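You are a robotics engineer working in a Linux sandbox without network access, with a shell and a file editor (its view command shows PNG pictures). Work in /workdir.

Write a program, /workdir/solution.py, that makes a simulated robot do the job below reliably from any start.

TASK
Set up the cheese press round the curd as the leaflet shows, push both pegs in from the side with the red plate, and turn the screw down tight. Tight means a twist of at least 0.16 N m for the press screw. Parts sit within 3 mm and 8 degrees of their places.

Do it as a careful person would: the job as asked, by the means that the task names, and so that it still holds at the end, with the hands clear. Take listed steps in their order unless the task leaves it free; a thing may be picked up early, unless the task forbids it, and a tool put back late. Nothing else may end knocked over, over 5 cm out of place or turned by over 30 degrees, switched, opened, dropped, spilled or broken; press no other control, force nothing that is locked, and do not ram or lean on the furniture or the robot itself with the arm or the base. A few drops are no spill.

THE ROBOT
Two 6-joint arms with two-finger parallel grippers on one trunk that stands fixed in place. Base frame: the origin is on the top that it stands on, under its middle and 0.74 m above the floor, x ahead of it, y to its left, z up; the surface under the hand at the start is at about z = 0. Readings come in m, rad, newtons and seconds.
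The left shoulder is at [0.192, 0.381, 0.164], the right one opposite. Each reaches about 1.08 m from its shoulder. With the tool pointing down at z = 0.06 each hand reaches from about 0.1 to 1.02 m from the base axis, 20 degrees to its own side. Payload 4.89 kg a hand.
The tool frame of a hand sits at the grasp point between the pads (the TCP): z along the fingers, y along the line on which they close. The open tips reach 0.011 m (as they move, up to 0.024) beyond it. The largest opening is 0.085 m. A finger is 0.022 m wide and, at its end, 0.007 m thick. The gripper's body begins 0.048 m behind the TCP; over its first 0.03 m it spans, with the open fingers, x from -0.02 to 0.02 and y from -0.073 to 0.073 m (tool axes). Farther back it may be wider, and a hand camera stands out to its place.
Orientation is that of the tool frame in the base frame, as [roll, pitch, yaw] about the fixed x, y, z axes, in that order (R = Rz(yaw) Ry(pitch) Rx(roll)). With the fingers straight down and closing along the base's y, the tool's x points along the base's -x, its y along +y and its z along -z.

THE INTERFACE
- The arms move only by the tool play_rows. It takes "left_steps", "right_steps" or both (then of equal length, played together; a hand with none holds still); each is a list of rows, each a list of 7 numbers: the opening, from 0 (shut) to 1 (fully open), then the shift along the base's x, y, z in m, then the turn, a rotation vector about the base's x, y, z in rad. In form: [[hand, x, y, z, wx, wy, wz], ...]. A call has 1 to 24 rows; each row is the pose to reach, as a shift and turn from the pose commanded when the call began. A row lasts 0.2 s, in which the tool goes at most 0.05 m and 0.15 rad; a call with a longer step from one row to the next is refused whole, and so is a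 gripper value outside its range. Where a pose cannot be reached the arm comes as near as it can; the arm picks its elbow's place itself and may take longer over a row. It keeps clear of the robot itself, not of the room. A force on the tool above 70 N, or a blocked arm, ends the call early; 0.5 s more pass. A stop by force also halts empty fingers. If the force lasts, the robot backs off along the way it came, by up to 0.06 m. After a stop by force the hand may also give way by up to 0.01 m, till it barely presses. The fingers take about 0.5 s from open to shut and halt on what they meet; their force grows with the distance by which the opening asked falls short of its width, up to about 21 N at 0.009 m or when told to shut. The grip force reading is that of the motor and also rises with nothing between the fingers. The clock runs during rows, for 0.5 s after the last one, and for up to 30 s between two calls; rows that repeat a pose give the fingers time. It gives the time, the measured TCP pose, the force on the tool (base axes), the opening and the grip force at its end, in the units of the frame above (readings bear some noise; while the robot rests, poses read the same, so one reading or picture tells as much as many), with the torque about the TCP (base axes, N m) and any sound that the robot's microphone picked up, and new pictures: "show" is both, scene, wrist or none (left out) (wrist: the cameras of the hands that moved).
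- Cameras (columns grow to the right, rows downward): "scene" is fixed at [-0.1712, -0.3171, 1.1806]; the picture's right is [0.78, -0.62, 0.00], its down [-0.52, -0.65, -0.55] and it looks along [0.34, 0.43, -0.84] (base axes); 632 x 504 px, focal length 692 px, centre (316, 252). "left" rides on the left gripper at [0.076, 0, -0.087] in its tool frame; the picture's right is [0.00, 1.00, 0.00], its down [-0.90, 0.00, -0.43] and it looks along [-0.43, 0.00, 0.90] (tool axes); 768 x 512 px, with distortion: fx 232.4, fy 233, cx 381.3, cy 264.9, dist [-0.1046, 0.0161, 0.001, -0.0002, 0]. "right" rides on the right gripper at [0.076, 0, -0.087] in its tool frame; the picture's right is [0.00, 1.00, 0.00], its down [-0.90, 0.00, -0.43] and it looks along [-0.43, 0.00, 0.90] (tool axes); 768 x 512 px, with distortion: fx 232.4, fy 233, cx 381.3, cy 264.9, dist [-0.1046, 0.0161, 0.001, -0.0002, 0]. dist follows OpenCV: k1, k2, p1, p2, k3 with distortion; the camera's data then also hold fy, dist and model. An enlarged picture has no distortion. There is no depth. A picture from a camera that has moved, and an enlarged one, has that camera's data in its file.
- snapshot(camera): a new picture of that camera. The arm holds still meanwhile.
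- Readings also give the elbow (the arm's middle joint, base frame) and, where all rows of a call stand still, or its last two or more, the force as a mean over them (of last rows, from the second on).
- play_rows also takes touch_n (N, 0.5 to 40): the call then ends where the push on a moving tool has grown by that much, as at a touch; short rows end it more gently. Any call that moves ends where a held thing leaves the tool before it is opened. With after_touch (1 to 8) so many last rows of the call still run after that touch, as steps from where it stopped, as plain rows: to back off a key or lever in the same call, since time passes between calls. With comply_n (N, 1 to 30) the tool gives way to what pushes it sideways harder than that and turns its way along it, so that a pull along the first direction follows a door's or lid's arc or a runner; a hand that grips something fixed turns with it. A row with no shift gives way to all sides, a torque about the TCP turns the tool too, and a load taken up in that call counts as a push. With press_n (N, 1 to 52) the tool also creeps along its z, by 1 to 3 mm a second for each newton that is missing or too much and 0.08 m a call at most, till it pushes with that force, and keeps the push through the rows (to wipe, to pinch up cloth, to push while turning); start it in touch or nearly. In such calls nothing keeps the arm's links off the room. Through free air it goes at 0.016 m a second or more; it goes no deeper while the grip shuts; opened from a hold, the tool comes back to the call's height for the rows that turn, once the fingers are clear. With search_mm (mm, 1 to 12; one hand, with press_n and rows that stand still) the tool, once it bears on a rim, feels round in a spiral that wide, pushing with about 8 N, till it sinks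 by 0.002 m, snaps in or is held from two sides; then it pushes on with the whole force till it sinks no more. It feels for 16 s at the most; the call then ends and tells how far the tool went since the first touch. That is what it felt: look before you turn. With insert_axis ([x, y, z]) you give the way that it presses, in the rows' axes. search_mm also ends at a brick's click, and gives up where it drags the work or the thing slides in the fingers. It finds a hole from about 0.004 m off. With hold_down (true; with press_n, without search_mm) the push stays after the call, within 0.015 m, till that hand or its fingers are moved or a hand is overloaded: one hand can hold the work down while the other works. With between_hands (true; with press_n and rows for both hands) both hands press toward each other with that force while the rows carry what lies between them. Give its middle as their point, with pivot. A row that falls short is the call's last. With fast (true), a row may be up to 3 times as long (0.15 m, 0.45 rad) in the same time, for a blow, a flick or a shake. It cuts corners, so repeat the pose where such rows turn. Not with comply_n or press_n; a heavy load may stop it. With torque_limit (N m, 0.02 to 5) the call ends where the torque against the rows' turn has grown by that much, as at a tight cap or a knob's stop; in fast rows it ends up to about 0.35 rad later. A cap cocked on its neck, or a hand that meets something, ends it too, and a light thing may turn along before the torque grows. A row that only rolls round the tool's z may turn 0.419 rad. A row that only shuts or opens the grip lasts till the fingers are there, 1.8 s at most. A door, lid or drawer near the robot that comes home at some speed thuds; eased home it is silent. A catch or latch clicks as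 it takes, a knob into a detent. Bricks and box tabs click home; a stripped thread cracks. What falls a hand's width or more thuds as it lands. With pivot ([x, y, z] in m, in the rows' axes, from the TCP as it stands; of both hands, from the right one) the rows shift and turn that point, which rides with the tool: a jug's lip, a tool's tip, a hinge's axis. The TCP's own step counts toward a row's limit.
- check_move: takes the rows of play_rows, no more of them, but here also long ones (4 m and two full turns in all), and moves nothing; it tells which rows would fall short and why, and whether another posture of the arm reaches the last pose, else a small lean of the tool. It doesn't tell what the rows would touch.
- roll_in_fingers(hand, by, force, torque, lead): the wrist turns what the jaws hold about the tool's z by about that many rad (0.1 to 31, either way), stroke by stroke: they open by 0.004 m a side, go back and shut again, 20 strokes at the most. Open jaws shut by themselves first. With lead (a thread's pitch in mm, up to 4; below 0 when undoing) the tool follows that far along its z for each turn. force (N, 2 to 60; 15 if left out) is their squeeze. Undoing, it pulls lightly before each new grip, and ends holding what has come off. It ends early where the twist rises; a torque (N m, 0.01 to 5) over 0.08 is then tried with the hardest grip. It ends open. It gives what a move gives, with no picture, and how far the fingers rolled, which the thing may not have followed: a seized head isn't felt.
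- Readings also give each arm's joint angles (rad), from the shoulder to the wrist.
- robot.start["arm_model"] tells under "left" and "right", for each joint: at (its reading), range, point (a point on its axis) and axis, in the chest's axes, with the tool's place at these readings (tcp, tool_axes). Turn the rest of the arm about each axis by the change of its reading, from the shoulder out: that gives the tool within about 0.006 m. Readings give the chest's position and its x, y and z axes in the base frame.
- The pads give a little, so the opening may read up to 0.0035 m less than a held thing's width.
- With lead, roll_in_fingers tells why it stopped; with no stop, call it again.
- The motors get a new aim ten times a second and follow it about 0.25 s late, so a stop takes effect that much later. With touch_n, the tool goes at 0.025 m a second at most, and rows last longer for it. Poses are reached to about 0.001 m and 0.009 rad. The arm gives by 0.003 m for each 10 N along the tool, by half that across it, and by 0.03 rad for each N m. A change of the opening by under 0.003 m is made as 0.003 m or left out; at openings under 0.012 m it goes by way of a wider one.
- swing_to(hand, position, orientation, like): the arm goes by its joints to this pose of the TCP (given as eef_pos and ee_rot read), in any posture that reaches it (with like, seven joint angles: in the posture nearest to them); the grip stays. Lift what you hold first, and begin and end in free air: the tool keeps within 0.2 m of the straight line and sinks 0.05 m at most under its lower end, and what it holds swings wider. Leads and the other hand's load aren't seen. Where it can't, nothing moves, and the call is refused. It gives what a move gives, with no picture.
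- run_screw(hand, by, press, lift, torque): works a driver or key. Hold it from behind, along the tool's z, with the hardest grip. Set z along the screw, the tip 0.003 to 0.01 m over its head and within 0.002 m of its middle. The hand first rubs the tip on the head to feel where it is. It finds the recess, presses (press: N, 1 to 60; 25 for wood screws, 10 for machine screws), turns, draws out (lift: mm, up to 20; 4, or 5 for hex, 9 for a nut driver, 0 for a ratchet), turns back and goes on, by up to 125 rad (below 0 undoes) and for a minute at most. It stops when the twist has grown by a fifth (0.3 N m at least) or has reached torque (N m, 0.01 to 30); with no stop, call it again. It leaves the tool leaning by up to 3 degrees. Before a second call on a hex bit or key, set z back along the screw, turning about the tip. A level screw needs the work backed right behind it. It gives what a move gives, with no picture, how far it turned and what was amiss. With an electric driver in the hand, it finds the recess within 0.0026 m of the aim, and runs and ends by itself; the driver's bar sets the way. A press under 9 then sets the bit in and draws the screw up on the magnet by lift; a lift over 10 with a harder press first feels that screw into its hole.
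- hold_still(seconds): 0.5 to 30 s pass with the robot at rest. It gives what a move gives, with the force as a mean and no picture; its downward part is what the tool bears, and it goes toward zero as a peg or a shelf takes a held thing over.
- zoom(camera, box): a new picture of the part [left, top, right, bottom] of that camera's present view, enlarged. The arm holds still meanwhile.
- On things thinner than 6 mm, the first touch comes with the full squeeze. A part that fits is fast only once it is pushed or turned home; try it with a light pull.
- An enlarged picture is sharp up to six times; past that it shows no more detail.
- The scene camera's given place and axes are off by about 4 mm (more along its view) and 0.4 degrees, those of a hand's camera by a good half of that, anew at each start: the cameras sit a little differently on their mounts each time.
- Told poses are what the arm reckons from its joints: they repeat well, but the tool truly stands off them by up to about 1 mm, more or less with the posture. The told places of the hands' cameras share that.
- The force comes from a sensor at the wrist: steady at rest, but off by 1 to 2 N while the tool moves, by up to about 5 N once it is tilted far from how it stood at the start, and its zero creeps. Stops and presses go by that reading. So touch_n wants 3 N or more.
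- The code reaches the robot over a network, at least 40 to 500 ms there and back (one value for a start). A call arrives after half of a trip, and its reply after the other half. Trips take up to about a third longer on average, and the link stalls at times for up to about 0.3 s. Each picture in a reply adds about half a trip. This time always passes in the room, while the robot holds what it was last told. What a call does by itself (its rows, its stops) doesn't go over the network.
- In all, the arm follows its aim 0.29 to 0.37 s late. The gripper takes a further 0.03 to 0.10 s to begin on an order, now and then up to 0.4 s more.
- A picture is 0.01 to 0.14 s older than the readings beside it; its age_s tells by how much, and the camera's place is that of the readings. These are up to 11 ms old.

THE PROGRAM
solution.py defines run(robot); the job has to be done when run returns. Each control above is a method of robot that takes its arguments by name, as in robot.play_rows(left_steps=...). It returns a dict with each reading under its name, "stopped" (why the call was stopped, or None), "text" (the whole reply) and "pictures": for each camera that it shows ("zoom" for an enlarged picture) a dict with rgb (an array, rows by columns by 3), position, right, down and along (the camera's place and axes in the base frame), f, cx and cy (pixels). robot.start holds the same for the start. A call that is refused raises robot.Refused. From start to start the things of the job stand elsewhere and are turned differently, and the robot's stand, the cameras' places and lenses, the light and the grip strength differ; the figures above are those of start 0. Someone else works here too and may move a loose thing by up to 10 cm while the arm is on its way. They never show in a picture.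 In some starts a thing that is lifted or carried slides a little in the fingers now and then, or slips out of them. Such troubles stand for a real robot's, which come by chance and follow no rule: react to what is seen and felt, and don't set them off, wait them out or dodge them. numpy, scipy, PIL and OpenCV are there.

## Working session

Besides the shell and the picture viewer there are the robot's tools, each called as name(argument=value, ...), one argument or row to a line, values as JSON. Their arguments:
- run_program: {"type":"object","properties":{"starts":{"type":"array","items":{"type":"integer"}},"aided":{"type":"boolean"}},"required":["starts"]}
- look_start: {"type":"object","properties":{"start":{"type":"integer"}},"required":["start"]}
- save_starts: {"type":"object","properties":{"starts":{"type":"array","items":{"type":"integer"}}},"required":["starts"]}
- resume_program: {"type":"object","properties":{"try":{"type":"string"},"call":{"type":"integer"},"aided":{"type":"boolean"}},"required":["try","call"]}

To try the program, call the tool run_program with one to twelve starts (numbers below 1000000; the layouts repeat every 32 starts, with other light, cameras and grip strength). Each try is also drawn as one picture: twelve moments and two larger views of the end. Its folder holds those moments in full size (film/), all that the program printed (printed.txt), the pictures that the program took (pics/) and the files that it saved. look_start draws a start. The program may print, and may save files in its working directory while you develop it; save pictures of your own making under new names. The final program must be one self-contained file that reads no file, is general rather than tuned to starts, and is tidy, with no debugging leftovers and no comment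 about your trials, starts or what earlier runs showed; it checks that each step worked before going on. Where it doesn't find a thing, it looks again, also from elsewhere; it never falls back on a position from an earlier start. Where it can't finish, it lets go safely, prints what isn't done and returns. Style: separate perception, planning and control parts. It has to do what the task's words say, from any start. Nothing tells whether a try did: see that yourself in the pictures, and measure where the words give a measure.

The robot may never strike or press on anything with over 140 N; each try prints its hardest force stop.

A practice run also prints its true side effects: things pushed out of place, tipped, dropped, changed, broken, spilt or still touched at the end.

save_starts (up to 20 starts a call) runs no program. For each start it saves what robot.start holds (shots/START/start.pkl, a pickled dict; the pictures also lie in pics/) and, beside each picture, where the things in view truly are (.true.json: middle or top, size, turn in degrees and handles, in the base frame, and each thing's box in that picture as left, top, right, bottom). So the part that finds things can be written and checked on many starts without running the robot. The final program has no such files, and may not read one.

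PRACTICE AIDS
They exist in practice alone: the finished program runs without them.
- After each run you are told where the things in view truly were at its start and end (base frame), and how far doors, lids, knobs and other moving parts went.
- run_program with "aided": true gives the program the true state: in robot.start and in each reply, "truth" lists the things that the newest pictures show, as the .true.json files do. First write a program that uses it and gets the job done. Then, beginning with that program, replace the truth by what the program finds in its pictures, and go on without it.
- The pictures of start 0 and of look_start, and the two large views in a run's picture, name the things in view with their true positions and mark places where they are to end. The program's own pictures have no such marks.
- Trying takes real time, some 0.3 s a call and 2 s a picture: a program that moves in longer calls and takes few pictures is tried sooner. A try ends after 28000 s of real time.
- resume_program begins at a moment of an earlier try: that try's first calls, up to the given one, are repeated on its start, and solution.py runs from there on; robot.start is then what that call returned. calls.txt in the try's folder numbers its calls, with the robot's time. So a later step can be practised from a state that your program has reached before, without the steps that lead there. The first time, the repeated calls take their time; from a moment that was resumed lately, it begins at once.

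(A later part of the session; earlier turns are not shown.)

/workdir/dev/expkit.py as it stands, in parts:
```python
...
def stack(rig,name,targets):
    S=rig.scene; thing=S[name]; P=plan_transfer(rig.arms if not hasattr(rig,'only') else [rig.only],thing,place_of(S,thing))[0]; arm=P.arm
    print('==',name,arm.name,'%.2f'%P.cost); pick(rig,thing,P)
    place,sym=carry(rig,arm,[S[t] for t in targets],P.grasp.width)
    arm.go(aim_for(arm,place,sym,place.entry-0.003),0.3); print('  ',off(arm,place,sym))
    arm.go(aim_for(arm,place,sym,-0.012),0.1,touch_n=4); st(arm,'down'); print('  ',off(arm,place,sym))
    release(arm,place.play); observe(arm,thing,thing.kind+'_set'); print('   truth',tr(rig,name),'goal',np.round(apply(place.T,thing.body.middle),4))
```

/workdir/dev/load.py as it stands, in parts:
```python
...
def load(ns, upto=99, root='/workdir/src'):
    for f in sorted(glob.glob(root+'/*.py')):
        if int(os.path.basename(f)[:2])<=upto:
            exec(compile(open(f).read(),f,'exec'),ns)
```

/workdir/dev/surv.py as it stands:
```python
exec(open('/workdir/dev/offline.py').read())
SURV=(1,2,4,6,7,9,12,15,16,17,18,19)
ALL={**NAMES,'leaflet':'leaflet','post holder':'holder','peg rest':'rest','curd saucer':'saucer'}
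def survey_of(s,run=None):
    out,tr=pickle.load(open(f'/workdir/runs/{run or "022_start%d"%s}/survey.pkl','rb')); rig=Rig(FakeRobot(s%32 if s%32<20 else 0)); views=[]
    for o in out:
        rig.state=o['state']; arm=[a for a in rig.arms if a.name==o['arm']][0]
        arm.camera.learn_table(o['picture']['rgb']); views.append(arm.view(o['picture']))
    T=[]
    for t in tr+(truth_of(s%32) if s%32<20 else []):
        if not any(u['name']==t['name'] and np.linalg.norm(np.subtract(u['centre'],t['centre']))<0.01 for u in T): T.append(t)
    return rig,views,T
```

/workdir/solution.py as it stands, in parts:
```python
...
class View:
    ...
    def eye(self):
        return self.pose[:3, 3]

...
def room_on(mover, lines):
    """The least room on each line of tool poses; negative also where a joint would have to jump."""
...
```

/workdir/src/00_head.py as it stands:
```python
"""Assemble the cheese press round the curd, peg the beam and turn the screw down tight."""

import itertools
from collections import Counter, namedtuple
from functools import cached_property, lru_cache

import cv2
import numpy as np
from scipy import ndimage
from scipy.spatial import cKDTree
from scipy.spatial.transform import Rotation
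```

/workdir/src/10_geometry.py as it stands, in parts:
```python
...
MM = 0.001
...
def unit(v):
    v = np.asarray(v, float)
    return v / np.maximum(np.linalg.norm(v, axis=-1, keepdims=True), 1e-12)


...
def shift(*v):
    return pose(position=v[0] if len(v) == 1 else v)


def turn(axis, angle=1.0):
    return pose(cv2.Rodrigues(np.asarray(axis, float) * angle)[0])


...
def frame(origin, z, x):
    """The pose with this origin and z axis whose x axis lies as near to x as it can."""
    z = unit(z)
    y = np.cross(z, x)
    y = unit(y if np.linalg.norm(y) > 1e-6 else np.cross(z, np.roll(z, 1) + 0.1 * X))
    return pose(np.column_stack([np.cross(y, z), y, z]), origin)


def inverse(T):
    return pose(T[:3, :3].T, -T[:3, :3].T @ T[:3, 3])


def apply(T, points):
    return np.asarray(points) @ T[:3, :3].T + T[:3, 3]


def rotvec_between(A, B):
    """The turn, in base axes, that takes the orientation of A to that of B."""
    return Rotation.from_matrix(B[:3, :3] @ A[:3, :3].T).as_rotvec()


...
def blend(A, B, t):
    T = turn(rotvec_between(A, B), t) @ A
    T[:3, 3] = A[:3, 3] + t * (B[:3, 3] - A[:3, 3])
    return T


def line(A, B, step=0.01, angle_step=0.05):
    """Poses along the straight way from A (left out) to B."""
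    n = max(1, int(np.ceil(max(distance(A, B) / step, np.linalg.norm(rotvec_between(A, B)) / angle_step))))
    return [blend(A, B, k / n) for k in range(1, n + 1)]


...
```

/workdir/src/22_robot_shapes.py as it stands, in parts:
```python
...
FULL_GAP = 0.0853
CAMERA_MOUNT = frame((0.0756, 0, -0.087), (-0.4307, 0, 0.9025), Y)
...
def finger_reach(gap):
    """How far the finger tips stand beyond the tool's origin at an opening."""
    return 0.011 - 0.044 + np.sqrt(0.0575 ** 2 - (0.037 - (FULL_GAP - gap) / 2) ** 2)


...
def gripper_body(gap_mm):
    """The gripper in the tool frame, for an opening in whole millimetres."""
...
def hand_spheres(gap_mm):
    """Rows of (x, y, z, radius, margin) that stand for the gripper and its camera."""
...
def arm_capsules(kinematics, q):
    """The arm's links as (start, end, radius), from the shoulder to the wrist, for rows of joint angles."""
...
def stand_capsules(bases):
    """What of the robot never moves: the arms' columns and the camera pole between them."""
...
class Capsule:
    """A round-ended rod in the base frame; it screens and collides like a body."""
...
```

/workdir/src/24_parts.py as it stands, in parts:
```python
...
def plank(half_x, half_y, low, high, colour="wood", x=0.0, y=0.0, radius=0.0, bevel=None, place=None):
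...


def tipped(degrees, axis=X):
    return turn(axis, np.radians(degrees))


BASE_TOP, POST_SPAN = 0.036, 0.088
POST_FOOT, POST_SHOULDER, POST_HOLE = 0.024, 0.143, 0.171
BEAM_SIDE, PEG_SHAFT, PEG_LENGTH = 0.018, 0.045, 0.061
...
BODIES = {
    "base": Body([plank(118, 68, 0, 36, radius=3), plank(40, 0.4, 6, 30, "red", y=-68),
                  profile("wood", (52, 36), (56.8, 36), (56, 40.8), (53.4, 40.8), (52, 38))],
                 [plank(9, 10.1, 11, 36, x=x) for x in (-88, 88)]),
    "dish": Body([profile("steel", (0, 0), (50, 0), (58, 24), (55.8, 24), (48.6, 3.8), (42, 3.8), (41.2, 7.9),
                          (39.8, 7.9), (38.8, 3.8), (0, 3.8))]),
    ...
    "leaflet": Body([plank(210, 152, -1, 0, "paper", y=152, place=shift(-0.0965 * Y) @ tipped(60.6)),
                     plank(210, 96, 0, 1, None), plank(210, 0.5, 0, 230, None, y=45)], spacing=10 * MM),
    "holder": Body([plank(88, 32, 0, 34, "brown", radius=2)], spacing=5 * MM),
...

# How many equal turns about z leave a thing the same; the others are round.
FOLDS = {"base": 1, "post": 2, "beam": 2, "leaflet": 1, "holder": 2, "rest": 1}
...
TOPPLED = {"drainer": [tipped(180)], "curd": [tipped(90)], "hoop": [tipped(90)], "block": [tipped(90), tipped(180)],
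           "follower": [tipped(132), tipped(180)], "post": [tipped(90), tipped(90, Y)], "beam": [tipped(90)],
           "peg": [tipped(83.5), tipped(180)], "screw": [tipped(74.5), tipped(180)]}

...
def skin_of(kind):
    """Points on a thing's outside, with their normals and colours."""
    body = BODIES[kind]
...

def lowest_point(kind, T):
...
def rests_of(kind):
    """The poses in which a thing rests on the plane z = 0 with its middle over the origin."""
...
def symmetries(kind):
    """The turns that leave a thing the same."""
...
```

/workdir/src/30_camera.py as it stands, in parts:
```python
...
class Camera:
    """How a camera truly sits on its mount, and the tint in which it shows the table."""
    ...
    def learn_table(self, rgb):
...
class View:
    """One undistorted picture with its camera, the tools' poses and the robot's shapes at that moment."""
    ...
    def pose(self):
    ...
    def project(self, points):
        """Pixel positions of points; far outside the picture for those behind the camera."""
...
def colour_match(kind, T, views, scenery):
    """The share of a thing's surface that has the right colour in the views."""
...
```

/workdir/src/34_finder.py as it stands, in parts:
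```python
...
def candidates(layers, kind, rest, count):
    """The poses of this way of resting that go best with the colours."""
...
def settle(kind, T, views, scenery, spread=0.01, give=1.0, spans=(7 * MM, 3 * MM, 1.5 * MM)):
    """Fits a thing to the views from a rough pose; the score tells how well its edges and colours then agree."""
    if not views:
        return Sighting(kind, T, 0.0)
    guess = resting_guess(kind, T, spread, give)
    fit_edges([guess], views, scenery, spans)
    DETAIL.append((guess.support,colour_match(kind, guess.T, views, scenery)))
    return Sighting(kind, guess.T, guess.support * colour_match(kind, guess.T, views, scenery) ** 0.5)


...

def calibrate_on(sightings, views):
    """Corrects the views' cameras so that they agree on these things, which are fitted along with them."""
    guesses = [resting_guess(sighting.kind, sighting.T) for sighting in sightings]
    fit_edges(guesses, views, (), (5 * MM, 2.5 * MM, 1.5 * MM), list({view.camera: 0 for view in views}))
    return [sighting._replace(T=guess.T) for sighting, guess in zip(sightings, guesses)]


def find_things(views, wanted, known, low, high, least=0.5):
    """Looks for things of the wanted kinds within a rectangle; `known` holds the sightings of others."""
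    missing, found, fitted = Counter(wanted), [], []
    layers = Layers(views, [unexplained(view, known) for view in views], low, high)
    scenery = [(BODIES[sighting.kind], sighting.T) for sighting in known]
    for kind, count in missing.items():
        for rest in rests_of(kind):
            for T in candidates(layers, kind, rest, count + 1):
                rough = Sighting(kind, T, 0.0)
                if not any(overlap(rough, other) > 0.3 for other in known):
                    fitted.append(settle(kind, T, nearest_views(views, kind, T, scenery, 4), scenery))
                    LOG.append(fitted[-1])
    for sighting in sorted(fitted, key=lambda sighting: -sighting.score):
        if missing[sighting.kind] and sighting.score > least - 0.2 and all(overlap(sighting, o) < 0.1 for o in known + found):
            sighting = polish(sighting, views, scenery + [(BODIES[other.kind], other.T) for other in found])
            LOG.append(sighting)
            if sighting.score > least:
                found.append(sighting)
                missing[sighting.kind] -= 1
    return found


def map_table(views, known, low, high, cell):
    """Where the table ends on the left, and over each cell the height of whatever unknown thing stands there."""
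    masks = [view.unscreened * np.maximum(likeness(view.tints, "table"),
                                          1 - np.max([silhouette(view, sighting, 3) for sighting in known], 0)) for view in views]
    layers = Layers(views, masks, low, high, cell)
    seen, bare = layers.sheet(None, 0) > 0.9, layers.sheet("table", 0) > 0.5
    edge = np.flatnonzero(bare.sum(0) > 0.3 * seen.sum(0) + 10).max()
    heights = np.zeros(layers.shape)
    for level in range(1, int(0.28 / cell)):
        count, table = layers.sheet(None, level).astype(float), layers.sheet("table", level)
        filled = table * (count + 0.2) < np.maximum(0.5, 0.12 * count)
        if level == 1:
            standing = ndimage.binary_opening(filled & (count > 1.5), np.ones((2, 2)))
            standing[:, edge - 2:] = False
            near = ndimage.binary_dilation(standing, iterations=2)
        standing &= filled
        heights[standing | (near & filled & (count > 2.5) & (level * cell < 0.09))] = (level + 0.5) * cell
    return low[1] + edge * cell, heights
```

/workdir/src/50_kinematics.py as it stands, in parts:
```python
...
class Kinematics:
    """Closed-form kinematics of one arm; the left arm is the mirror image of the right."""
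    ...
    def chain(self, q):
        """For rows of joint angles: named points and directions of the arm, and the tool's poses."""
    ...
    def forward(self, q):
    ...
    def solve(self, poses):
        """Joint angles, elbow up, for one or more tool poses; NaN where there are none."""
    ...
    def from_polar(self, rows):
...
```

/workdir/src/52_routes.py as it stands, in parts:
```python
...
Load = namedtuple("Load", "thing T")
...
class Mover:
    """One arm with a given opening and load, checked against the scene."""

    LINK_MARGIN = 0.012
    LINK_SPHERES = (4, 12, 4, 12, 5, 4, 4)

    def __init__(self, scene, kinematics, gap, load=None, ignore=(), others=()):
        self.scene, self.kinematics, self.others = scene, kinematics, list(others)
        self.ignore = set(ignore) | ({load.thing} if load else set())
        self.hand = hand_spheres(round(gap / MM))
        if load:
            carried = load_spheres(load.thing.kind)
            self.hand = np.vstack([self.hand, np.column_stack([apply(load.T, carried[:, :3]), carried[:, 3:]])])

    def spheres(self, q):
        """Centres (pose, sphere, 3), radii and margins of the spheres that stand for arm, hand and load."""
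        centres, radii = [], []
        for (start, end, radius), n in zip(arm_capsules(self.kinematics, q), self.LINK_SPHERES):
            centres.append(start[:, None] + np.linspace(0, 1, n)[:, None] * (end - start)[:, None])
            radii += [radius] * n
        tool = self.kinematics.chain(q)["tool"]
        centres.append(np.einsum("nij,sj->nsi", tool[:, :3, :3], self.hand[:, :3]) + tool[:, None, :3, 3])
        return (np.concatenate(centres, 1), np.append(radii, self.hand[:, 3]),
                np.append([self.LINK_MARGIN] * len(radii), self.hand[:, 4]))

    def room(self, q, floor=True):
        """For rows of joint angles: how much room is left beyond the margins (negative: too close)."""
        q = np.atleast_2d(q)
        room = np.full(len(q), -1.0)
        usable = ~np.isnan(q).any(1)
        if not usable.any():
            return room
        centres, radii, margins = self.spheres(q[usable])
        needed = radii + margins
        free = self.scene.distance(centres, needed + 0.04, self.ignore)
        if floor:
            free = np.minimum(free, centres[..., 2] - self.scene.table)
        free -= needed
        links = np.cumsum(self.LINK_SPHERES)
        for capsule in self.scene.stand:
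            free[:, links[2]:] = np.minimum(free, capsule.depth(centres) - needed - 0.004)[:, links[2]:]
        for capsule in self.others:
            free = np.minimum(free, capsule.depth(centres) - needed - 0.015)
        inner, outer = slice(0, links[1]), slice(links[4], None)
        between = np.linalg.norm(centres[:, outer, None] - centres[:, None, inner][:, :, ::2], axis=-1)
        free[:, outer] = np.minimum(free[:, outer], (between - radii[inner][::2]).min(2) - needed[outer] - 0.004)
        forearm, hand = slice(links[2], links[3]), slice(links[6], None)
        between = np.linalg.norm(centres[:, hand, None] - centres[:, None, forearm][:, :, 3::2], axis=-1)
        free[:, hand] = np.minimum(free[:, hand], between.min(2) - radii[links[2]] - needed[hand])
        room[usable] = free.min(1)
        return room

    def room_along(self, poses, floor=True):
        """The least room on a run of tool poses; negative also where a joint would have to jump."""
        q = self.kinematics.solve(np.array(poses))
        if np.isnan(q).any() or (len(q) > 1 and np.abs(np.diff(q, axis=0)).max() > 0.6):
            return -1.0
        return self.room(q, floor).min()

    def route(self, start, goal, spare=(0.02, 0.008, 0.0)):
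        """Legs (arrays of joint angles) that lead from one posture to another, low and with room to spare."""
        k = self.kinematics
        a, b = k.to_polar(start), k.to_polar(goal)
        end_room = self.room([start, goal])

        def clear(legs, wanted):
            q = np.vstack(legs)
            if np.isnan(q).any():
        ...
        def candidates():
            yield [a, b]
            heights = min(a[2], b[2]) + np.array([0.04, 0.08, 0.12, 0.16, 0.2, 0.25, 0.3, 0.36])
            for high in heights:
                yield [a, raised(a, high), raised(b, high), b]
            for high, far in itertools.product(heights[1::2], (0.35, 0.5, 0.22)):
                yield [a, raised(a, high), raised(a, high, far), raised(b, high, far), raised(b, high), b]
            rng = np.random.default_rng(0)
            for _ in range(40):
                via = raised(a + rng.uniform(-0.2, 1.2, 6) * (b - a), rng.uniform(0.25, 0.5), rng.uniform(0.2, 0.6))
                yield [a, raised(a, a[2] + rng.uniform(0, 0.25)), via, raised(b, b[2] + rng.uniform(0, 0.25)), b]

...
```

```bash
cd /workdir
python - <<'EOF'
s=open('src/34_finder.py').read()
s=s.replace('''    DETAIL.append((guess.support,colour_match(kind, guess.T, views, scenery)))
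''','')
s=s.replace('''                    LOG.append(fitted[-1])
''','').replace('''            LOG.append(sighting)
''','')
s=s.replace('def find_things(views, wanted, known, low, high, least=0.5):','def find_things(views, wanted, known, low, high, least, floors=(0.0,)):')
s=s.replace('''        for rest in rests_of(kind):
            for T in candidates(layers, kind, rest, count + 1):''','''        for rest, floor in itertools.product(rests_of(kind), floors):
            for T in candidates(layers, kind, shift(floor * Z) @ rest, count + 1):''')
old=s[s.index('def calibrate_on'):s.index('def find_things')]
s=s.replace(old,'')
s=s.replace('''            standing[:, edge - 2:] = False
''','''            standing[:, edge - 2:] = standing[:int((-0.05 - low[0]) / cell)] = False
''')
s=s.replace('''    return low[1] + edge * cell, heights
''','''    covered = np.zeros(layers.shape, np.uint8)
    for sighting in known:
        cells = np.round((apply(sighting.T, skin_of(sighting.kind)[0])[:, :2] - low) / cell)
        cv2.fillConvexPoly(covered, cv2.convexHull(cells[:, ::-1].astype(np.int32)), 1)
    heights[ndimage.binary_dilation(covered, iterations=3)] = 0
    return low[1] + edge * cell, heights + 0.005 * (heights > 0)
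''')
open('src/34_finder.py','w').write(s)

s=open('src/24_parts.py').read()
s=s.replace('''                     plank(210, 96, 0, 1, None), plank(210, 0.5, 0, 230, None, y=45)], spacing=10 * MM),''',
'''                     plank(210, 73, 0, 80, None, y=23), plank(210, 42, 80, 160, None, y=38),
                     plank(210, 12, 160, 230, None, y=47)], spacing=10 * MM),''')
s=s.replace('''"post": [tipped(90), tipped(90, Y)], "beam": [tipped(90)],
           "peg"''','''"post": [tipped(90), tipped(90, Y)],
           "peg"''')
s=s.replace('''# How many equal turns''','''KIT = ("base", "dish", "drainer", "curd", "hoop", "follower", "block", "post", "post", "beam", "peg", "peg", "screw")
BYSTANDERS = ("leaflet", "leaflet", "holder", "rest", "saucer")

# How many equal turns''')
s+='''

def corners_of(body, T):
    return apply(T, list(itertools.product(*zip(body.low, body.high))))
'''
open('src/24_parts.py','w').write(s)

s=open('src/52_routes.py').read()
s=s.replace('''    LINK_MARGIN = 0.012
    LINK_SPHERES = (4, 12, 4, 12, 5, 4, 4)
''','''    LINK_SPHERES = (4, 12, 4, 12, 5, 4, 4)
    LINK_MARGINS = np.repeat([0.004, 0.01, 0.012, 0.012, 0.012, 0.012, 0.012], LINK_SPHERES)
''')
s=s.replace('np.append([self.LINK_MARGIN] * len(radii), self.hand[:, 4]))','np.append(self.LINK_MARGINS, self.hand[:, 4]))')
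s=s.replace('''    def room(self, q, floor=True):
        """For rows of joint angles: how much room is left beyond the margins (negative: too close)."""''','''    def room(self, q, floor=1.0):
        """For rows of joint angles: the room left beyond the margins; that over the table counts `floor` times."""''')
s=s.replace('''        free = self.scene.distance(centres, needed + 0.04, self.ignore)
        if floor:
            free = np.minimum(free, centres[..., 2] - self.scene.table)
        free -= needed
''','''        free = self.scene.distance(centres, needed + 0.03, self.ignore) - needed
        free = np.minimum(free, floor * (centres[..., 2] - needed))
''')
old=s[s.index('    def room_along'):s.index('    def route')]
s=s.replace(old,'''    def room_on(self, lines):
        """The least room on each line of tool poses; negative also where a joint would have to jump."""
        q = self.kinematics.solve(lines.reshape(-1, 4, 4)).reshape(*lines.shape[:2], 6)
        room = np.where(np.abs(np.diff(q, axis=1, prepend=q[:, :1])).max((1, 2)) < 0.5, 1.0, -1.0)
        for steps in (q[:, :1], q[:, 1:]):
            live = room >= 0
            if live.any() and steps.shape[1]:
                room[live] = np.minimum(room[live], self.room(steps[live].reshape(-1, 6), 8).reshape(live.sum(), -1).min(1))
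        return room

''')
open('src/52_routes.py','w').write(s)
EOF
cat > src/40_scene.py <<'EOF'
# ======================================================================================
# Perception: what is known of the table
# ======================================================================================


class Thing:
    """A thing of a known kind. T is its pose, or None while it is in a hand or its whereabouts are unknown.

    A part that sits in the press is `fitted`; `side` then tells the two posts and the two pegs apart."""

    def __init__(self, kind):
        self.kind, self.body = kind, BODIES[kind]
        self.T, self.held, self.fitted, self.side = None, False, False, 0

    @property
    def middle(self):
        return apply(self.T, self.body.middle)

    @property
    def corners(self):
        return corners_of(self.body, self.T)


class Scene:
    """The kit's parts, the other known things, and a map of whatever else stands on the table."""

    LOW, HIGH, CELL = np.array([-0.1, -0.95, 0.0]), np.array([0.7, 0.9, 0.4]), 0.005
    WALL = 0.715

    def __init__(self, bases):
        self.parts = [Thing(kind) for kind in KIT]
        self.bystanders = [Thing(kind) for kind in BYSTANDERS]
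        self.base = self.parts[0]
        self.stand = stand_capsules(bases)
        self.left_edge = 0.45
        self.clutter = None

    def known(self, ignore=()):
        return [thing for thing in self.parts + self.bystanders if thing.T is not None and thing not in ignore]

    def scenery(self, ignore=()):
        return [(thing.body, thing.T) for thing in self.known(ignore)]

    def missing(self):
        return [part for part in self.parts if part.T is None and not part.held]

    def fitted(self, kind, side=0):
        return next((part for part in self.parts if part.fitted and part.kind == kind and part.side == side), None)

    def press(self):
        return [self.base] + [part for part in self.parts if part.fitted]

    def move_press(self, T):
        """Puts the base at a new pose, together with all that sits on it."""
        change = T @ inverse(self.base.T)
        for part in self.press():
            part.T = change @ part.T

    def find(self, things, views, least, low=LOW, high=HIGH, floors=(0.0,)):
        """Looks in the views for those of the things whose whereabouts are unknown."""
        things = [thing for thing in things if thing.T is None and not thing.held]
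        if things:
            for sighting in find_things(views, [thing.kind for thing in things], self.known(), low[:2], high[:2], least, floors):
                next(thing for thing in things if thing.kind == sighting.kind and thing.T is None).T = sighting.T

    def map_rest(self, views):
        """Maps the table's left edge and all that is not among the known things."""
        self.left_edge, heights = map_table(views, self.known(), self.LOW[:2], self.HIGH[:2], self.CELL)
        self.set_clutter(heights)

    def set_clutter(self, heights):
        solid = np.arange(0, self.HIGH[2], self.CELL) < heights[..., None]
        if solid.any():
            self.clutter = ((ndimage.distance_transform_edt(~solid) - 0.5) * self.CELL).astype(np.float32)

    def distance(self, points, within, ignore=()):
        """How far points are from things, the wall and the doorway beside the table; a lower bound beyond `within`."""
        flat = points.reshape(-1, 3)
        within = np.broadcast_to(within, points.shape[:-1]).ravel()
        free = np.minimum(self.WALL - flat[:, 0], np.maximum(flat[:, 0] - 0.03, self.left_edge + 0.12 - flat[:, 1]))
        low = np.flatnonzero(flat[:, 2] < 0.29 + within)
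        if self.clutter is not None:
            cells = (flat[low] - self.LOW) / self.CELL
            free[low] = np.minimum(free[low], ndimage.map_coordinates(self.clutter, cells.T, order=1, mode="nearest"))
        for thing in self.known(ignore):
            offset = flat[low] - thing.middle
            near = low[np.einsum("ij,ij->i", offset, offset) < (thing.body.radius + within[low]) ** 2]
            if len(near):
                free[near] = np.minimum(free[near], thing.body.depth(apply(inverse(thing.T), flat[near]), within[near]))
        return free.reshape(points.shape[:-1])
EOF
cat > src/54_grasps.py <<'EOF'
# ======================================================================================
# Planning: grasps
# ======================================================================================

Grasp = namedtuple("Grasp", "T width gap cost")
Grasp.__doc__ = "The tool's pose in the part's frame, the width held, the gap on the way in, and a penalty."


def pinch(tip, approach, closing, width, cost):
    """Grasps with the finger tips at a point, with ample and with little play; lengths in millimetres."""
    T = frame(MM * np.asarray(tip, float) - finger_reach(width * MM) * approach, approach, np.cross(closing, approach))
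    gaps = {min((width + 2 * play) * MM, FULL_GAP): extra for play, extra in ((3.5, 0.5), (9, 0.0))}
    return [Grasp(T, width * MM, gap, cost + extra) for gap, extra in gaps.items()]


def leaning(lowest, depth, width, tilts, closing=Y, up=Z, offset=0.0, cost=0.0):
    """Grasps across the line along `up`, leaning from it by the given degrees; the pads stay above `lowest`.

    A positive lean brings the camera's side of the hand down."""
    across, found = np.cross(closing, up), []
    for tilt in np.radians(tilts):
        approach = np.sin(tilt) * across - np.cos(tilt) * up
        tip = (offset + depth * np.sin(tilt)) * across + (lowest + 11 * abs(np.sin(tilt))) * up
        found += pinch(tip, approach, closing, width, cost + abs(tilt))
    return found


def both_ways(grasps):
    return grasps + [grasp._replace(T=grasp.T @ turn(Z, np.pi)) for grasp in grasps]


def grasp_catalogue(kind):
    slight, wide = (0, -20, 20), (0, -20, 20, -45, 45, -65, 65)
    if kind == "dish":
        wall = unit([0, 7.6, 22])
        return both_ways([grasp for t in np.radians([0, -15, 15, -30, 30]) for grasp in pinch(
            np.array([0, 52.4, 11.5]) + 11 * abs(np.sin(t)) * wall, np.sin(t) * X - np.cos(t) * wall, np.cross(wall, X), 4.7, abs(t))])
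    if kind == "drainer":
        return leaning(8, 4, 75.5, (0,)) + leaning(6, 5, 75.5, (-15, 15, -30, 30), cost=0.3)
    if kind == "post":
        return [grasp for closing, tenon, shank in ((Y, 20, 30), (X, 18, 28)) for grasp in
                leaning(153, 18, tenon, slight + (-40, 40), closing)
                + leaning(104, 9, shank, (-45, 45, -60, 60, -80, 80), closing, cost=0.3)
                + leaning(76, 9, shank, (-60, 60, -80, 80), closing, cost=0.6)]
    if kind == "beam":
        return [grasp for lowest, offset in itertools.product((4, 13), (0, -35, 35)) for grasp in
                leaning(lowest, 8, 36, slight + (-40, 40), offset=offset, cost=abs(offset) / 70 + (lowest - 4) / 20)]
    if kind == "peg":
        heads = [grasp for tilt, offset in ((0, 57), (-20, 55.5), (-40, 52), (20, 57), (40, 55)) for grasp in
                 leaning(-5, 5, 15.6, (tilt,), X, Y, offset)]
        return heads + [grasp._replace(T=grasp.T @ turn(Z, np.pi), cost=grasp.cost + 0.4) for grasp in heads]
    if kind == "screw":
        return [grasp for tilt, cost in ((0, 0), (45, 0), (30, 0.3), (60, 0.2), (75, 0.4), (-75, 0.8))
                for approach in [np.sin(np.radians(tilt)) * X - np.cos(np.radians(tilt)) * Z]
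                for grasp in pinch(80 * Z + 8 * approach, approach, Y, 51.8, cost)] + both_ways(
                    pinch(50 * Z + 7 * X, X, Y, 11.8, 1.0))
    lowest, depth, width = {"curd": (15.5, 8, 56), "hoop": (24, 12, 66.8), "follower": (13, 8, 22), "block": (5, 8, 39.6)}[kind]
    return leaning(lowest, depth, width, wide)


@lru_cache(None)
def grasps_for(kind):
    """The grasps in which nothing of the hand but its fingers touches the part, the plainest first."""
    def fits(grasp):
        spheres = hand_spheres(round(grasp.width / MM))
        spheres = spheres[spheres[:, 4] > 2 * MM]
        return (BODIES[kind].depth(apply(grasp.T, spheres[:, :3])) > spheres[:, 3] + 1.5 * MM).all()

    return sorted(filter(fits, grasp_catalogue(kind)), key=lambda grasp: grasp.cost)
EOF
cat > src/56_transfers.py <<'EOF'
# ======================================================================================
# Planning: where the parts go, and which hand takes them there
# ======================================================================================

STANDOFF, LIFT, HOVER = 0.075, 0.06, 0.02

Place = namedtuple("Place", "T way entry play side")
Place.__doc__ = "A part's goal pose, the way it moves into it and from how far, and the room for opening the fingers."

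Transfer = namedtuple("Transfer", "cost arm thing grasp tool place")

# For each part of the stack: the part that centres it, its height over that part, its entry and its play (mm).
STACK = {"dish": ("base", 36, 9, 3), "drainer": ("dish", 3.8, 9, 1.6), "curd": ("drainer", 5, 18, 4),
         "hoop": ("drainer", 5, 40, 4), "follower": ("hoop", 36, 20, 4), "block": ("follower", 21.3, 16, 4),
         "screw": ("beam", -16.3, 49, 4)}


def supports_of(scene, kind, side):
    """The parts that settle where a part has to go."""
    if kind == "beam":
        return [scene.fitted("post", s) for s in (-1, 1)]
    if kind == "peg":
        return [scene.fitted("post", side), scene.fitted("beam")]
    return [] if kind in ("dish", "post") else [scene.fitted(STACK[kind][0])]


def place_of(scene, kind, side=0):
    """Where a part belongs in the press as it stands."""
    base, supports = scene.base.T, supports_of(scene, kind, side)
    if kind == "post":
        return Place(base @ shift(side * POST_SPAN, 0, BASE_TOP - POST_FOOT), -Z, 0.028, 8 * MM, side)
    if kind == "beam":
        tops = [apply(post.T, post.body.high[2] * Z) for post in supports]
        middle = np.mean(tops, 0) - (supports[0].body.high[2] - POST_SHOULDER) * Z
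        return Place(frame(middle, Z, tops[1] - tops[0]), -Z, 0.052, 6 * MM, side)
    if kind == "peg":
        post, beam = supports
        hole, way = apply(post.T, POST_HOLE * Z), unit(beam.T[:3, 1] * [1, 1, 0])
        to_beam_side = (apply(beam.T, [side * POST_SPAN, -BEAM_SIDE, 0]) - hole) @ way
        return Place(frame(hole + (to_beam_side + PEG_SHAFT) * way, -way, base[:3, 0]), way, 0.041, 4 * MM, side)
    _, height, entry, play = STACK[kind]
    under = supports[0].T if supports else base
    return Place(frame(apply(under, height * MM * Z), Z, base[:3, 0]), -Z, entry * MM, play * MM, side)


def open_places(scene, kind):
    return [place_of(scene, kind, side) for side in ((-1, 1) if KIT.count(kind) > 1 else (0,)) if not scene.fitted(kind, side)]


def slide(poses, directions, distances):
    """For each pose, the poses shifted along its direction by the distances."""
    moved = np.repeat(poses[:, None], len(distances), 1)
    moved[..., :3, 3] += np.asarray(distances)[:, None] * np.reshape(directions, (-1, 1, 3))
    return moved


def best_tool(kinematics, tools, checks):
    """The cost and index of the best of the tool poses; each check is a mover and the lines it must pass."""
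    room = np.where(tools[:, 2, 2] < 0.1, 1.0, -1.0)
    for mover, lines, credit in checks:
        live = room >= 0
        if live.any():
            found = mover.room_on(lines[live])
            room[live] = np.minimum(room[live], np.where(found < 0, found, found + credit))
    q = kinematics.solve(tools)
    strain = 0.03 * np.abs(q[:, 5]) + 2 * np.maximum(np.abs(q[:, 5]) - 2.6, 0) + np.maximum(0.7 - q[:, 2], 0)
    crowding = 1.5 * (1 - np.clip(room / 0.012, 0, 1)) ** 2
    cost = np.where(room < 0, np.inf, crowding + strain + 0.8 * (1 + tools[:, 2, 2]) + 0.5 * np.abs(tools[:, 2, 1]))
    return cost.min(), int(np.argmin(cost))


def best_pick(arm, thing, grasp):
    """The cost of the best way for an arm to take a thing with a grasp, and the tool's pose for it."""
    T = thing.T
    if thing.kind not in FOLDS and abs(T[2, 2]) < 0.9:
        T = frame(T[:3, 3], T[:3, 2], Z)
    tools = T @ symmetries(thing.kind) @ grasp.T
    tools = tools[(tools[:, 2, 2] < -0.35) & (np.abs(tools[:, 2, 1]) < 0.4)]
    if not len(tools):
        return np.inf, None
    cost, best = best_tool(arm.kinematics, tools, [
        (arm.mover(grasp.gap, None, [thing]), slide(tools, -tools[:, :3, 2], np.linspace(0, STANDOFF, 7)), 0),
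        (arm.mover(grasp.width, None, [thing]), tools[:, None], 0),
        (arm.mover(grasp.width, Load(thing, inverse(grasp.T))), slide(tools, Z, np.linspace(LIFT, 0.025, 4)), 0.004)])
    return cost, tools[best]


def best_place(arm, load, width, place):
    """The cost of the best way to bring a load to its place, and the turn of the part's own that goes with it."""
    turns = symmetries(load.thing.kind)
    tools = place.T @ turns @ inverse(load.T)
    opened = arm.mover(min(width + 2 * place.play, FULL_GAP), None, [load.thing])
    cost, best = best_tool(arm.kinematics, tools, [
        (opened, slide(tools, -tools[:, :3, 2], np.linspace(0, STANDOFF, 6)), 0),
        (arm.mover(width, None, [load.thing]), slide(tools, -place.way, np.linspace(0, place.entry, 5)), 0),
        (arm.mover(width, load), slide(tools, -place.way, [place.entry + HOVER]), 0.004)])
    return cost, turns[best]


def plan_transfer(arms, things, places, failed=()):
    """The best way of taking one of the things to one of the places, or None; `failed` ones cost more."""
    best = None
    for grasp in grasps_for(things[0].kind):
        if best and grasp.cost > best.cost - 0.6:
            break
        for arm, thing in itertools.product(arms, things):
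            cost, tool = best_pick(arm, thing, grasp)
            cost += grasp.cost + 0.7 * sum(t.arm is arm and t.thing is thing and t.grasp is grasp for t in failed)
            for place in places:
                if cost < (best.cost if best else np.inf):
                    far = distance(tool, place.T) + np.linalg.norm(place.T[:2, 3] - arm.kinematics.base[:2])
                    total = cost + 0.3 * far + best_place(arm, Load(thing, inverse(grasp.T)), grasp.width, place)[0]
                    if total < (best.cost if best else np.inf):
                        best = Transfer(total, arm, thing, grasp, tool, place)
    return best


def table_places(scene, thing, near):
    """Places on the bare table where a thing could be set down, the roomiest and nearest first."""
    spots = np.array(list(itertools.product(np.arange(0.1, 0.52, 0.02), np.arange(-0.5, scene.left_edge - 0.08, 0.02), [0.01])))
    room = np.min([scene.distance(spots, 0.25, [thing])] + [capsule.depth(spots) - 0.03 for capsule in scene.stand], 0)
    merit = np.minimum(room, thing.body.radius + 0.06) - 0.1 * np.linalg.norm(spots - near, axis=1)
    for _ in range(6):
        spot = spots[np.argmax(merit)]
        merit[np.linalg.norm(spots - spot, axis=1) < 0.09] = -1
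        for rest in rests_of(thing.kind):
            for yaw in np.arange(1 if abs(rest[2, 2]) > 0.99 and thing.kind not in FOLDS else 8) * 3 * np.pi / 4:
                T = shift(*spot[:2], 0) @ turn(Z, yaw) @ rest
                if scene.distance(apply(T, skin_of(thing.kind)[0][::5]), 0.03, [thing]).min() > 0.015:
                    yield Place(T, -Z, 0.006, 6 * MM, None)


def plan_staging(arms, scene, thing, places):
    """A transfer to a spot on the table from which the thing can go on to one of the places, or None."""
    T = thing.T
    if not any(np.isfinite(best_pick(arm, thing, grasp)[0]) for grasp in grasps_for(thing.kind) for arm in arms):
        return None
    for spot in table_places(scene, thing, (thing.middle + places[0].T[:3, 3]) / 2 * [1, 1, 0]):
        transfer = plan_transfer(arms, [thing], [spot])
        if transfer:
            thing.T = spot.T
            onward = plan_transfer(arms, [thing], places)
            thing.T = T
            if onward:
                return transfer
    return None
EOF
cat > src/60_arm.py <<'EOF'
# ======================================================================================
# Control: the arms
# ======================================================================================


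class Trouble(Exception):
    """A step did not go as planned; `where` is the spot that wants a new look."""

    def __init__(self, what, where=None):
        super().__init__(what)
        self.where = where


class Arm:
    """One arm with its gripper and camera. `aim` is the pose that its last command leads to."""

    # Postures out of the other arm's way, as pan and the wrist's reach and height.
    PARKING = [(pan, far, high) for pan in (-1.0, -1.3, -0.7, -0.4, -0.1, 0.2, 0.6) for far, high in ((0.33, 0.42), (0.2, 0.45))]

    def __init__(self, rig, name):
        self.rig, self.name = rig, name
        self.kinematics = Kinematics(rig.state["arm_model"][name], rig.state["chest position"])
        self.camera = Camera()
        self.whole_picture = rig.robot.zoom(camera=name, box=[0, 0, *rig.picture_size(name)])["pictures"]["zoom"]
        self.camera.learn_table(self.whole_picture["rgb"])
        self.aim, self.opening, self.load = self.tool, FULL_GAP, None
        self.parked, self.resting_place = False, None

    def reading(self, what):
        return np.array(self.rig.state[f"{self.name}_{what}"], float)

    @property
    def tool(self):
        return pose(Rotation.from_euler("xyz", self.reading("ee_rot")).as_matrix(), self.reading("eef_pos"))

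    @property
    def joints(self):
        limits = self.kinematics.limits
        return np.clip(self.reading("joint angles")[Kinematics.JOINTS], limits[:, 0] + 1e-3, limits[:, 1] - 1e-3)

    @property
    def gap(self):
        return float(self.reading("finger_gap"))

    @property
    def other(self):
        return next(arm for arm in self.rig.arms if arm is not self)

    def capsules(self, q=None):
        """The links and the hand's bulk as capsules."""
        q = self.joints if q is None else q
        T = self.kinematics.forward(q)
        hand = [((0, 0, -0.15), (0, 0, -0.1), 0.043), ((0, -0.045, -0.07), (0, 0.045, -0.07), 0.03),
                ((0, -0.04, -0.01), (0, 0.04, -0.01), 0.03), ((-0.04, 0, -0.1), (0.085, 0, -0.1), 0.028)]
        return ([Capsule(*c) for c in arm_capsules(self.kinematics, q)]
                + [Capsule(apply(T, a), apply(T, b), r) for a, b, r in hand])

    def mover(self, gap, load, ignore=()):
        """This arm in the scene, with the other one where it stands or is about to be parked."""
        return Mover(self.rig.scene, self.kinematics, gap, load, ignore, self.other.capsules(self.other.resting_place))

    def play(self, poses, **options):
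        """One call through these poses; gives why it stopped, or None."""
        rows = [[min(max(self.opening / FULL_GAP, 0.0), 1.0), *(T[:3, 3] - self.aim[:3, 3]), *rotvec_between(self.aim, T)]
                for T in poses]
        moves = max(distance(self.aim, T) for T in poses) > 1.5 * MM
        stopped = self.rig.call("play_rows", **{f"{self.name}_steps": np.array(rows).tolist()}, **options)["stopped"]
        self.aim = self.tool if stopped or "press_n" in options else blend(poses[-1], self.tool, 0.6 * moves)
        self.parked = False
        return stopped

    def follow(self, legs, speed=1.0, **options):
        """Goes along legs of closely spaced poses, pausing at their ends; tells whether a touch ended it."""
        rows, last = [], self.aim
        for leg in legs:
            poses = [T for A, B in zip([last] + list(leg), leg) for T in line(A, B, 0.005 * speed, 0.02 * speed)]
            for T, after in zip(poses, poses[1:]):
                if (distance(last, after) > 0.044 * speed
                        or np.linalg.norm(rotvec_between(last, after)) > 0.135 * min(2 * speed, 1)):
                    rows.append(T)
                    last = T
            last = poses[-1]
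            rows += [last, last]
        while rows:
            count = next(n for n in range(min(len(rows), 24), 0, -1)
                         if all(np.linalg.norm(rotvec_between(self.aim, T)) < 2.8 for T in rows[:n]))
            stopped = self.play(rows[:count], **options)
            rows = rows[count:]
            if stopped and "left the tool" in stopped and self.load:
                raise self.lost()
            if stopped and "as much as was asked" in stopped:
                return True
            if stopped:
                raise Trouble(f"the {self.name} arm was stopped: {stopped}", self.tool[:3, 3])
            if rows:
                self.aim = last_commanded(self.aim, self.tool)
        return False

    def go(self, T, speed=1.0, **options):
        return self.follow([[T]], speed, **options)

    def lost(self):
        """Notes that the load has left the hand."""
        thing, where = self.load.thing, apply(self.tool @ self.load.T, self.load.thing.body.middle)
        thing.held, self.load = False, None
        return Trouble(f"the {thing.kind} slipped out of the {self.name} hand", where)

    def grip(self, opening):
        self.opening = opening
        self.play([self.aim] * 3)

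    def route_to(self, T):
        q, mover = self.kinematics.solve(T), self.mover(self.gap, self.load)
        return mover.route(self.joints, q) if mover.room(q)[0] > -2 * MM else None

    def travel(self, T, speed=1.0):
        """Goes to a pose by a free route; tells whether there was one."""
        legs = self.route_to(T)
        if legs is not None:
            self.follow([list(self.kinematics.chain(leg)["tool"][1:]) for leg in legs[:-1]]
                        + [[*(self.kinematics.chain(leg)["tool"][1:-1] for leg in legs[-1:])][0].tolist() + [T] if legs else [T]], speed)
        return legs is not None

    def parking(self):
        """The best posture out of the way that this arm can get to."""
        if not self.parked:
            mover = Mover(self.rig.scene, self.kinematics, self.gap, self.load)
            for q in self.kinematics.from_polar(np.array([(*posture, 0, 0, 0) for posture in self.PARKING])):
                if mover.room(q)[0] > 0 and mover.route(self.joints, q, (0.0,), thorough=False) is not None:
                    return q
        return self.joints

    def park(self):
        if not self.parked:
            self.parked = self.travel(self.kinematics.forward(self.parking()))

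    def view(self, picture):
        screens = [(capsule, np.eye(4)) for capsule in self.rig.scene.stand]
        for arm in self.rig.arms:
            capsules = arm.capsules()
            screens += [(capsule, np.eye(4)) for capsule in (capsules[:4] if arm is self else capsules[:8] + capsules[10:])]
            screens.append((gripper_body(round(arm.gap / MM)), arm.tool))
        return View(picture, self.camera, self.tool @ CAMERA_MOUNT, {arm.name: arm.tool for arm in self.rig.arms}, screens)

    def look(self, points=None, margin=0.008):
        """A view from the hand's camera: enlarged round the points, or else of all that lies clear of the fingers."""
        whole = self.view(self.whole_picture)
        low, high = whole.size * [0.125, 0], whole.size * [0.875, 0.75]
        if points is not None:
            pixels = whole.project(np.vstack([points + s * margin * axis for axis in np.eye(3) for s in (-1, 1)]))
            low, high = np.clip([pixels.min(0), pixels.max(0)], 0, whole.size)
        half = whole.size * np.clip(((high - low) / whole.size).max(), 1 / 6, 1) / 2
        middle = np.clip((low + high) / 2, half, whole.size - half)
        box = [int(round(v)) for v in (*(middle - half), *(middle + half))]
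        picture = self.rig.robot.zoom(camera=self.name, box=box)["pictures"]["zoom"]
        if points is None:
            self.camera.learn_table(picture["rgb"])
        return self.view(picture)


class Rig:
    """The robot: its latest readings, both arms and the scene before it."""

    def __init__(self, robot):
        self.robot, self.state = robot, dict(robot.start)
        self.arms = [Arm(self, name) for name in ("left", "right")]
        self.scene = Scene([arm.kinematics.base for arm in self.arms])

    def picture_size(self, camera):
        picture = self.robot.start["pictures"].get(camera) or self.robot.snapshot(camera=camera)["pictures"][camera]
        return picture["rgb"].shape[1::-1]

    def call(self, control, **arguments):
        try:
            reply = getattr(self.robot, control)(**arguments)
        except self.robot.Refused as refusal:
            raise Trouble(f"a move was refused: {refusal}") from refusal
        self.state.update(reply)
        return reply

    @contextmanager
    def arms_parked(self):
        """Within this, each arm is planned as if the other one had made way."""
        for arm, q in [(arm, arm.parking()) for arm in self.arms]:
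            arm.resting_place = q
        try:
            yield
        finally:
            for arm in self.arms:
                arm.resting_place = None
EOF
python - <<'EOF'
s=open('/workdir/src/60_arm.py').read()
s=s.replace('''        moves = max(distance(self.aim, T) for T in poses) > 1.5 * MM
''','''        settles = len(poses) > 1 and poses[-1] is poses[-2] and distance(self.aim, poses[-1]) > 1.5 * MM
''').replace('0.6 * moves','0.6 * settles').replace('''            if rows:
                self.aim = last_commanded(self.aim, self.tool)
''','')
s=s.replace('''            self.follow([list(self.kinematics.chain(leg)["tool"][1:]) for leg in legs[:-1]]
                        + [[*(self.kinematics.chain(leg)["tool"][1:-1] for leg in legs[-1:])][0].tolist() + [T] if legs else [T]], speed)
''','''            legs = [list(self.kinematics.chain(leg)["tool"][1:]) for leg in legs] or [[T]]
            self.follow(legs[:-1] + [legs[-1][:-1] + [T]], speed)
''')
open('/workdir/src/60_arm.py','w').write(s)
s=open('/workdir/src/52_routes.py').read()
s=s.replace('def route(self, start, goal, spare=(0.02, 0.008, 0.0)):','def route(self, start, goal, spare=(0.02, 0.008, 0.0), thorough=True):').replace('for _ in range(40):','for _ in range(40 * thorough):')
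open('/workdir/src/52_routes.py','w').write(s)
s=open('/workdir/src/00_head.py').read().replace('from functools','from contextlib import contextmanager\nfrom functools')
open('/workdir/src/00_head.py','w').write(s)
EOF
cat > dev/offline.py <<'EOF'
import sys,pickle,collections,time,types,os; sys.path.insert(0,'/workdir/dev')
from load import load; load(globals())
exec(open('/workdir/dev/devkit.py').read())
from mont import mont
from truth import truth as truth_of
class FakeRobot:
    class Refused(Exception): pass
    def __init__(self,s): self.start=pickle.load(open(f'/workdir/shots/{s}/start.pkl','rb'))
    def zoom(self,camera,box): return dict(pictures=dict(zoom=dict(rgb=self.start['pictures'][camera]['rgb'],f=194.6,cx=381.15,cy=265.4)))
def rig_of(s):
    rig=Rig(FakeRobot(s)); S=rig.scene
    if os.path.exists(f'/workdir/viz/found{s}.pkl'):
        for kind,T,sc in pickle.load(open(f'/workdir/viz/found{s}.pkl','rb'))[0]:
            next(t for t in S.parts+S.bystanders if t.kind==kind and t.T is None).T=T
    fill_from_truth(S,truth_of(s)); return rig
EOF
cat > dev/devkit.py <<'EOF'
# ---- development helpers (not part of the final program)
import pickle, sys, time
sys.path.insert(0,'/workdir/dev')
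exec(open('/workdir/dev/draw.py').read())
NAMES={'cheese press base':'base','whey dish':'dish','drainer':'drainer','round curd':'curd','mould hoop':'hoop','follower':'follower','pressure block':'block','press post':'post','cross beam':'beam','locking peg':'peg','press screw':'screw'}
ALL={**NAMES,'leaflet':'leaflet','post holder':'holder','peg rest':'rest','curd saucer':'saucer'}
def truth_pose(t):
    kind=ALL[t['name']]; b=BODIES[kind]; yaw=np.radians(t['yaw']); tilt=np.radians(t['tilt'])
    if kind=='peg': R=turn(Z,yaw)@turn(X,np.radians(84.6))
    elif kind=='screw' and tilt>1: R=turn(Z,yaw)@turn(X,tilt)
    else: R=turn(Z,yaw)
    T=shift(t['centre'])@R@shift(-b.middle)
    return shift(-lowest_point(kind,T)*Z)@T
def fill_from_truth(scene,truth):
    shape=np.round((scene.HIGH-scene.LOW)/scene.CELL).astype(int)[:2]
    H=np.zeros(shape); gx,gy=np.meshgrid(*[scene.LOW[i]+np.arange(shape[i])*scene.CELL for i in (0,1)],indexing='ij')
    for t in truth:
        if t['name'] in ALL:
            k=ALL[t['name']]; th=[x for x in scene.parts+scene.bystanders if x.kind==k]
            if not any(x.T is not None and np.linalg.norm(x.middle-t['centre'])<0.03 for x in th):
                for x in th:
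                    if x.T is None: x.T=truth_pose(t); break
        else:
            p=apply(inverse(shift(t['centre'])@turn(Z,np.radians(t['yaw']))),np.stack([gx,gy,0*gx],-1)); s=t['size']
            m=(np.abs(p[...,0])<s[0]/2)&(np.abs(p[...,1])<s[1]/2)
            H=np.where(m,np.maximum(H,t['foot_top_z'][1]),H)
    scene.set_clutter(H); scene.left_edge=max(0.475,scene.base.T[1,3]+0.5)
def fmt(T): return f"{np.round(T[:3,3]*1000,1)} z{np.round(T[:3,2],3)} yaw {np.degrees(np.arctan2(T[1,0],T[0,0])):.1f}"
EOF
sed -i '/^ALL=/d' dev/surv.py
cat > dev/plan_test.py <<'EOF'
exec(open('/workdir/dev/offline.py').read())
def setq(arm,q):
    a=np.array(arm.rig.state[arm.name+'_joint angles'],float); a[Kinematics.JOINTS]=q; arm.rig.state[arm.name+'_joint angles']=a
for s in map(int,sys.argv[1:]):
    rig=rig_of(s); S=rig.scene; out=[]; t0=time.time()
    for arm in rig.arms: setq(arm,arm.parking())
    pans=[round(a.joints[0],1) for a in rig.arms]
    for kind in KIT[1:]:
        things=[t for t in S.parts if t.kind==kind and not t.fitted and t.T is not None]; places=open_places(S,kind)
        P=None
        if things:
          with rig.arms_parked():
            P=plan_transfer(rig.arms,things,places)
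            if P is None:
                Q=plan_staging(rig.arms,S,things[0],places); out.append(f'[{kind} STAGE {Q and (Q.arm.name,round(Q.cost,1))}]')
        th=P.thing if P else [t for t in S.parts if t.kind==kind and not t.fitted][0]; pl=P.place if P else places[0]
        if P:
            if P.cost>2.2 or P.tool[2,2]>-0.85: out.append(f'{kind}:{P.arm.name[0]}{P.cost:.1f}/g{P.grasp.cost:.1f}/t{np.degrees(np.arccos(-P.tool[2,2])):.0f}')
        elif not things: out.append(f'({kind} unseen)')
        th.T=pl.T; th.fitted=True; th.side=pl.side
    print(s,pans,'%.0fs'%(time.time()-t0),*out,flush=True)
EOF
python - <<'EOF'
exec(open('/workdir/dev/offline.py').read())
for k in sorted(set(KIT[1:])): print(k,len(grasp_catalogue(k)),len(grasps_for(k)),end='; ')
for k in ('screw','peg','curd'):
  print()
  for g in grasps_for(k)[:6]: print(k,'z',np.round(g.T[:3,2],2),'cam x',np.round(g.T[:3,0],2),np.round(g.T[:3,3]*1000),round(g.cost,2))
EOF
export OMP_NUM_THREADS=1; (python dev/plan_test.py 0 1 2 3 4 5 6 7 8 9 > /tmp/a.txt 2>&1 &  python dev/plan_test.py 10 11 12 13 14 15 16 17 18 19 > /tmp/b.txt 2>&1; wait); cat /tmp/a.txt /tmp/b.txt
```

```text
beam 60 60; block 14 14; curd 14 14; dish 20 20; drainer 10 10; follower 14 14; hoop 14 14; peg 20 20; post 60 60; screw 16 16; 
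screw z [ 0.  0. -1.] cam x [-1.  0.  0.] [ 0.  0. 93.] 0.0
screw z [ 0.71  0.   -0.71] cam x [-0.71  0.   -0.71] [-9.  0. 89.] 0.0
screw z [ 0.87  0.   -0.5 ] cam x [-0.5   0.   -0.87] [-11.   0.  86.] 0.2
screw z [ 0.5   0.   -0.87] cam x [-0.87  0.   -0.5 ] [-6.  0. 91.] 0.3
screw z [ 0.97  0.   -0.26] cam x [-0.26  0.   -0.97] [-12.   0.  83.] 0.4
screw z [ 0.  0. -1.] cam x [-1.  0.  0.] [ 0.  0. 93.] 0.5

peg z [ 0. -1.  0.] cam x [ 0.  0. -1.] [ 0. 19. 57.] 0.0
peg z [-0.   -0.94 -0.34] cam x [ 0.    0.34 -0.94] [ 0. 22. 62.] 0.35
peg z [ 0.   -0.94  0.34] cam x [ 0.   -0.34 -0.94] [ 0. 22. 50.] 0.35
peg z [ 0. -1.  0.] cam x [0. 0. 1.] [ 0. 19. 57.] 0.4
peg z [ 0. -1.  0.] cam x [ 0.  0. -1.] [ 0. 19. 57.] 0.5
peg z [-0.   -0.77 -0.64] cam x [ 0.    0.64 -0.77] [ 0. 21. 65.] 0.7

curd z [ 0.  0. -1.] cam x [-1.  0.  0.] [ 0.  0. 35.] 0.0
curd z [-0.34 -0.   -0.94] cam x [-0.94  0.    0.34] [ 4.  0. 38.] 0.35
curd z [ 0.34  0.   -0.94] cam x [-0.94  0.   -0.34] [-4.  0. 38.] 0.35
curd z [ 0.  0. -1.] cam x [-1.  0.  0.] [ 0.  0. 35.] 0.5
curd z [-0.71 -0.   -0.71] cam x [-0.71  0.    0.71] [ 8.  0. 37.] 0.79
curd z [ 0.71  0.   -0.71] cam x [-0.71  0.   -0.71] [-8.  0. 37.] 0.79
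0 [np.float64(-1.0), np.float64(-1.0)] 9s screw:l1.3/g0.0/t34
1 [np.float64(-1.0), np.float64(-1.0)] 11s drainer:l2.4/g0.6/t15 screw:r3.0/g0.7/t21
2 [np.float64(-1.0), np.float64(-1.0)] 11s peg:r2.3/g0.8/t14 [screw STAGE None]
3 [np.float64(-1.0), np.float64(-1.0)] 8s screw:l0.6/g0.0/t32
4 [np.float64(-1.0), np.float64(-1.0)] 12s drainer:l2.4/g0.6/t15 post:r2.5/g1.1/t45
5 [np.float64(-1.0), np.float64(-1.0)] 12s drainer:l2.9/g0.8/t30 [peg STAGE None] screw:r0.7/g0.0/t32
6 [np.float64(-1.0), np.float64(-0.1)] 17s drainer:l2.4/g0.6/t15
7 [np.float64(-1.0), np.float64(-1.0)] 12s drainer:l2.4/g0.6/t15
8 [np.float64(-1.0), np.float64(-1.0)] 16s [screw STAGE ('right', np.float64(1.5))]
9 [np.float64(-1.0), np.float64(-1.0)] 12s drainer:l2.4/g0.6/t15 post:l1.8/g1.1/t39 [screw STAGE None]
10 [np.float64(-1.0), np.float64(-1.0)] 13s drainer:l2.5/g0.6/t15 [peg STAGE ('right', np.float64(1.8))]
11 [np.float64(-1.0), np.float64(-1.0)] 10s drainer:l2.8/g0.8/t30 (peg unseen) screw:r0.6/g0.0/t32
12 [np.float64(-1.0), np.float64(-1.0)] 13s drainer:l2.4/g0.6/t15 post:r2.9/g1.3/t30
13 [np.float64(-1.0), np.float64(-1.0)] 11s drainer:l2.3/g0.6/t15 [beam STAGE None]
14 [np.float64(-1.0), np.float64(-1.0)] 9s screw:l0.6/g0.0/t32
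15 [np.float64(-1.0), np.float64(-1.0)] 16s beam:r2.5/g1.0/t0
16 [np.float64(-1.0), np.float64(-1.0)] 13s drainer:l2.4/g0.6/t15 [follower STAGE None] post:l2.5/g1.6/t29 peg:r3.2/g0.7/t26 [screw STAGE ('right', np.float64(2.1))]
17 [np.float64(-1.0), np.float64(-1.0)] 13s peg:r2.5/g0.7/t26
18 [np.float64(-1.0), np.float64(-1.0)] 10s drainer:l2.4/g0.6/t15 [peg STAGE None] screw:r1.7/g0.5/t33
19 [np.float64(-1.0), np.float64(-1.0)] 10s drainer:l2.4/g0.6/t15 screw:r1.3/g0.0/t32
```

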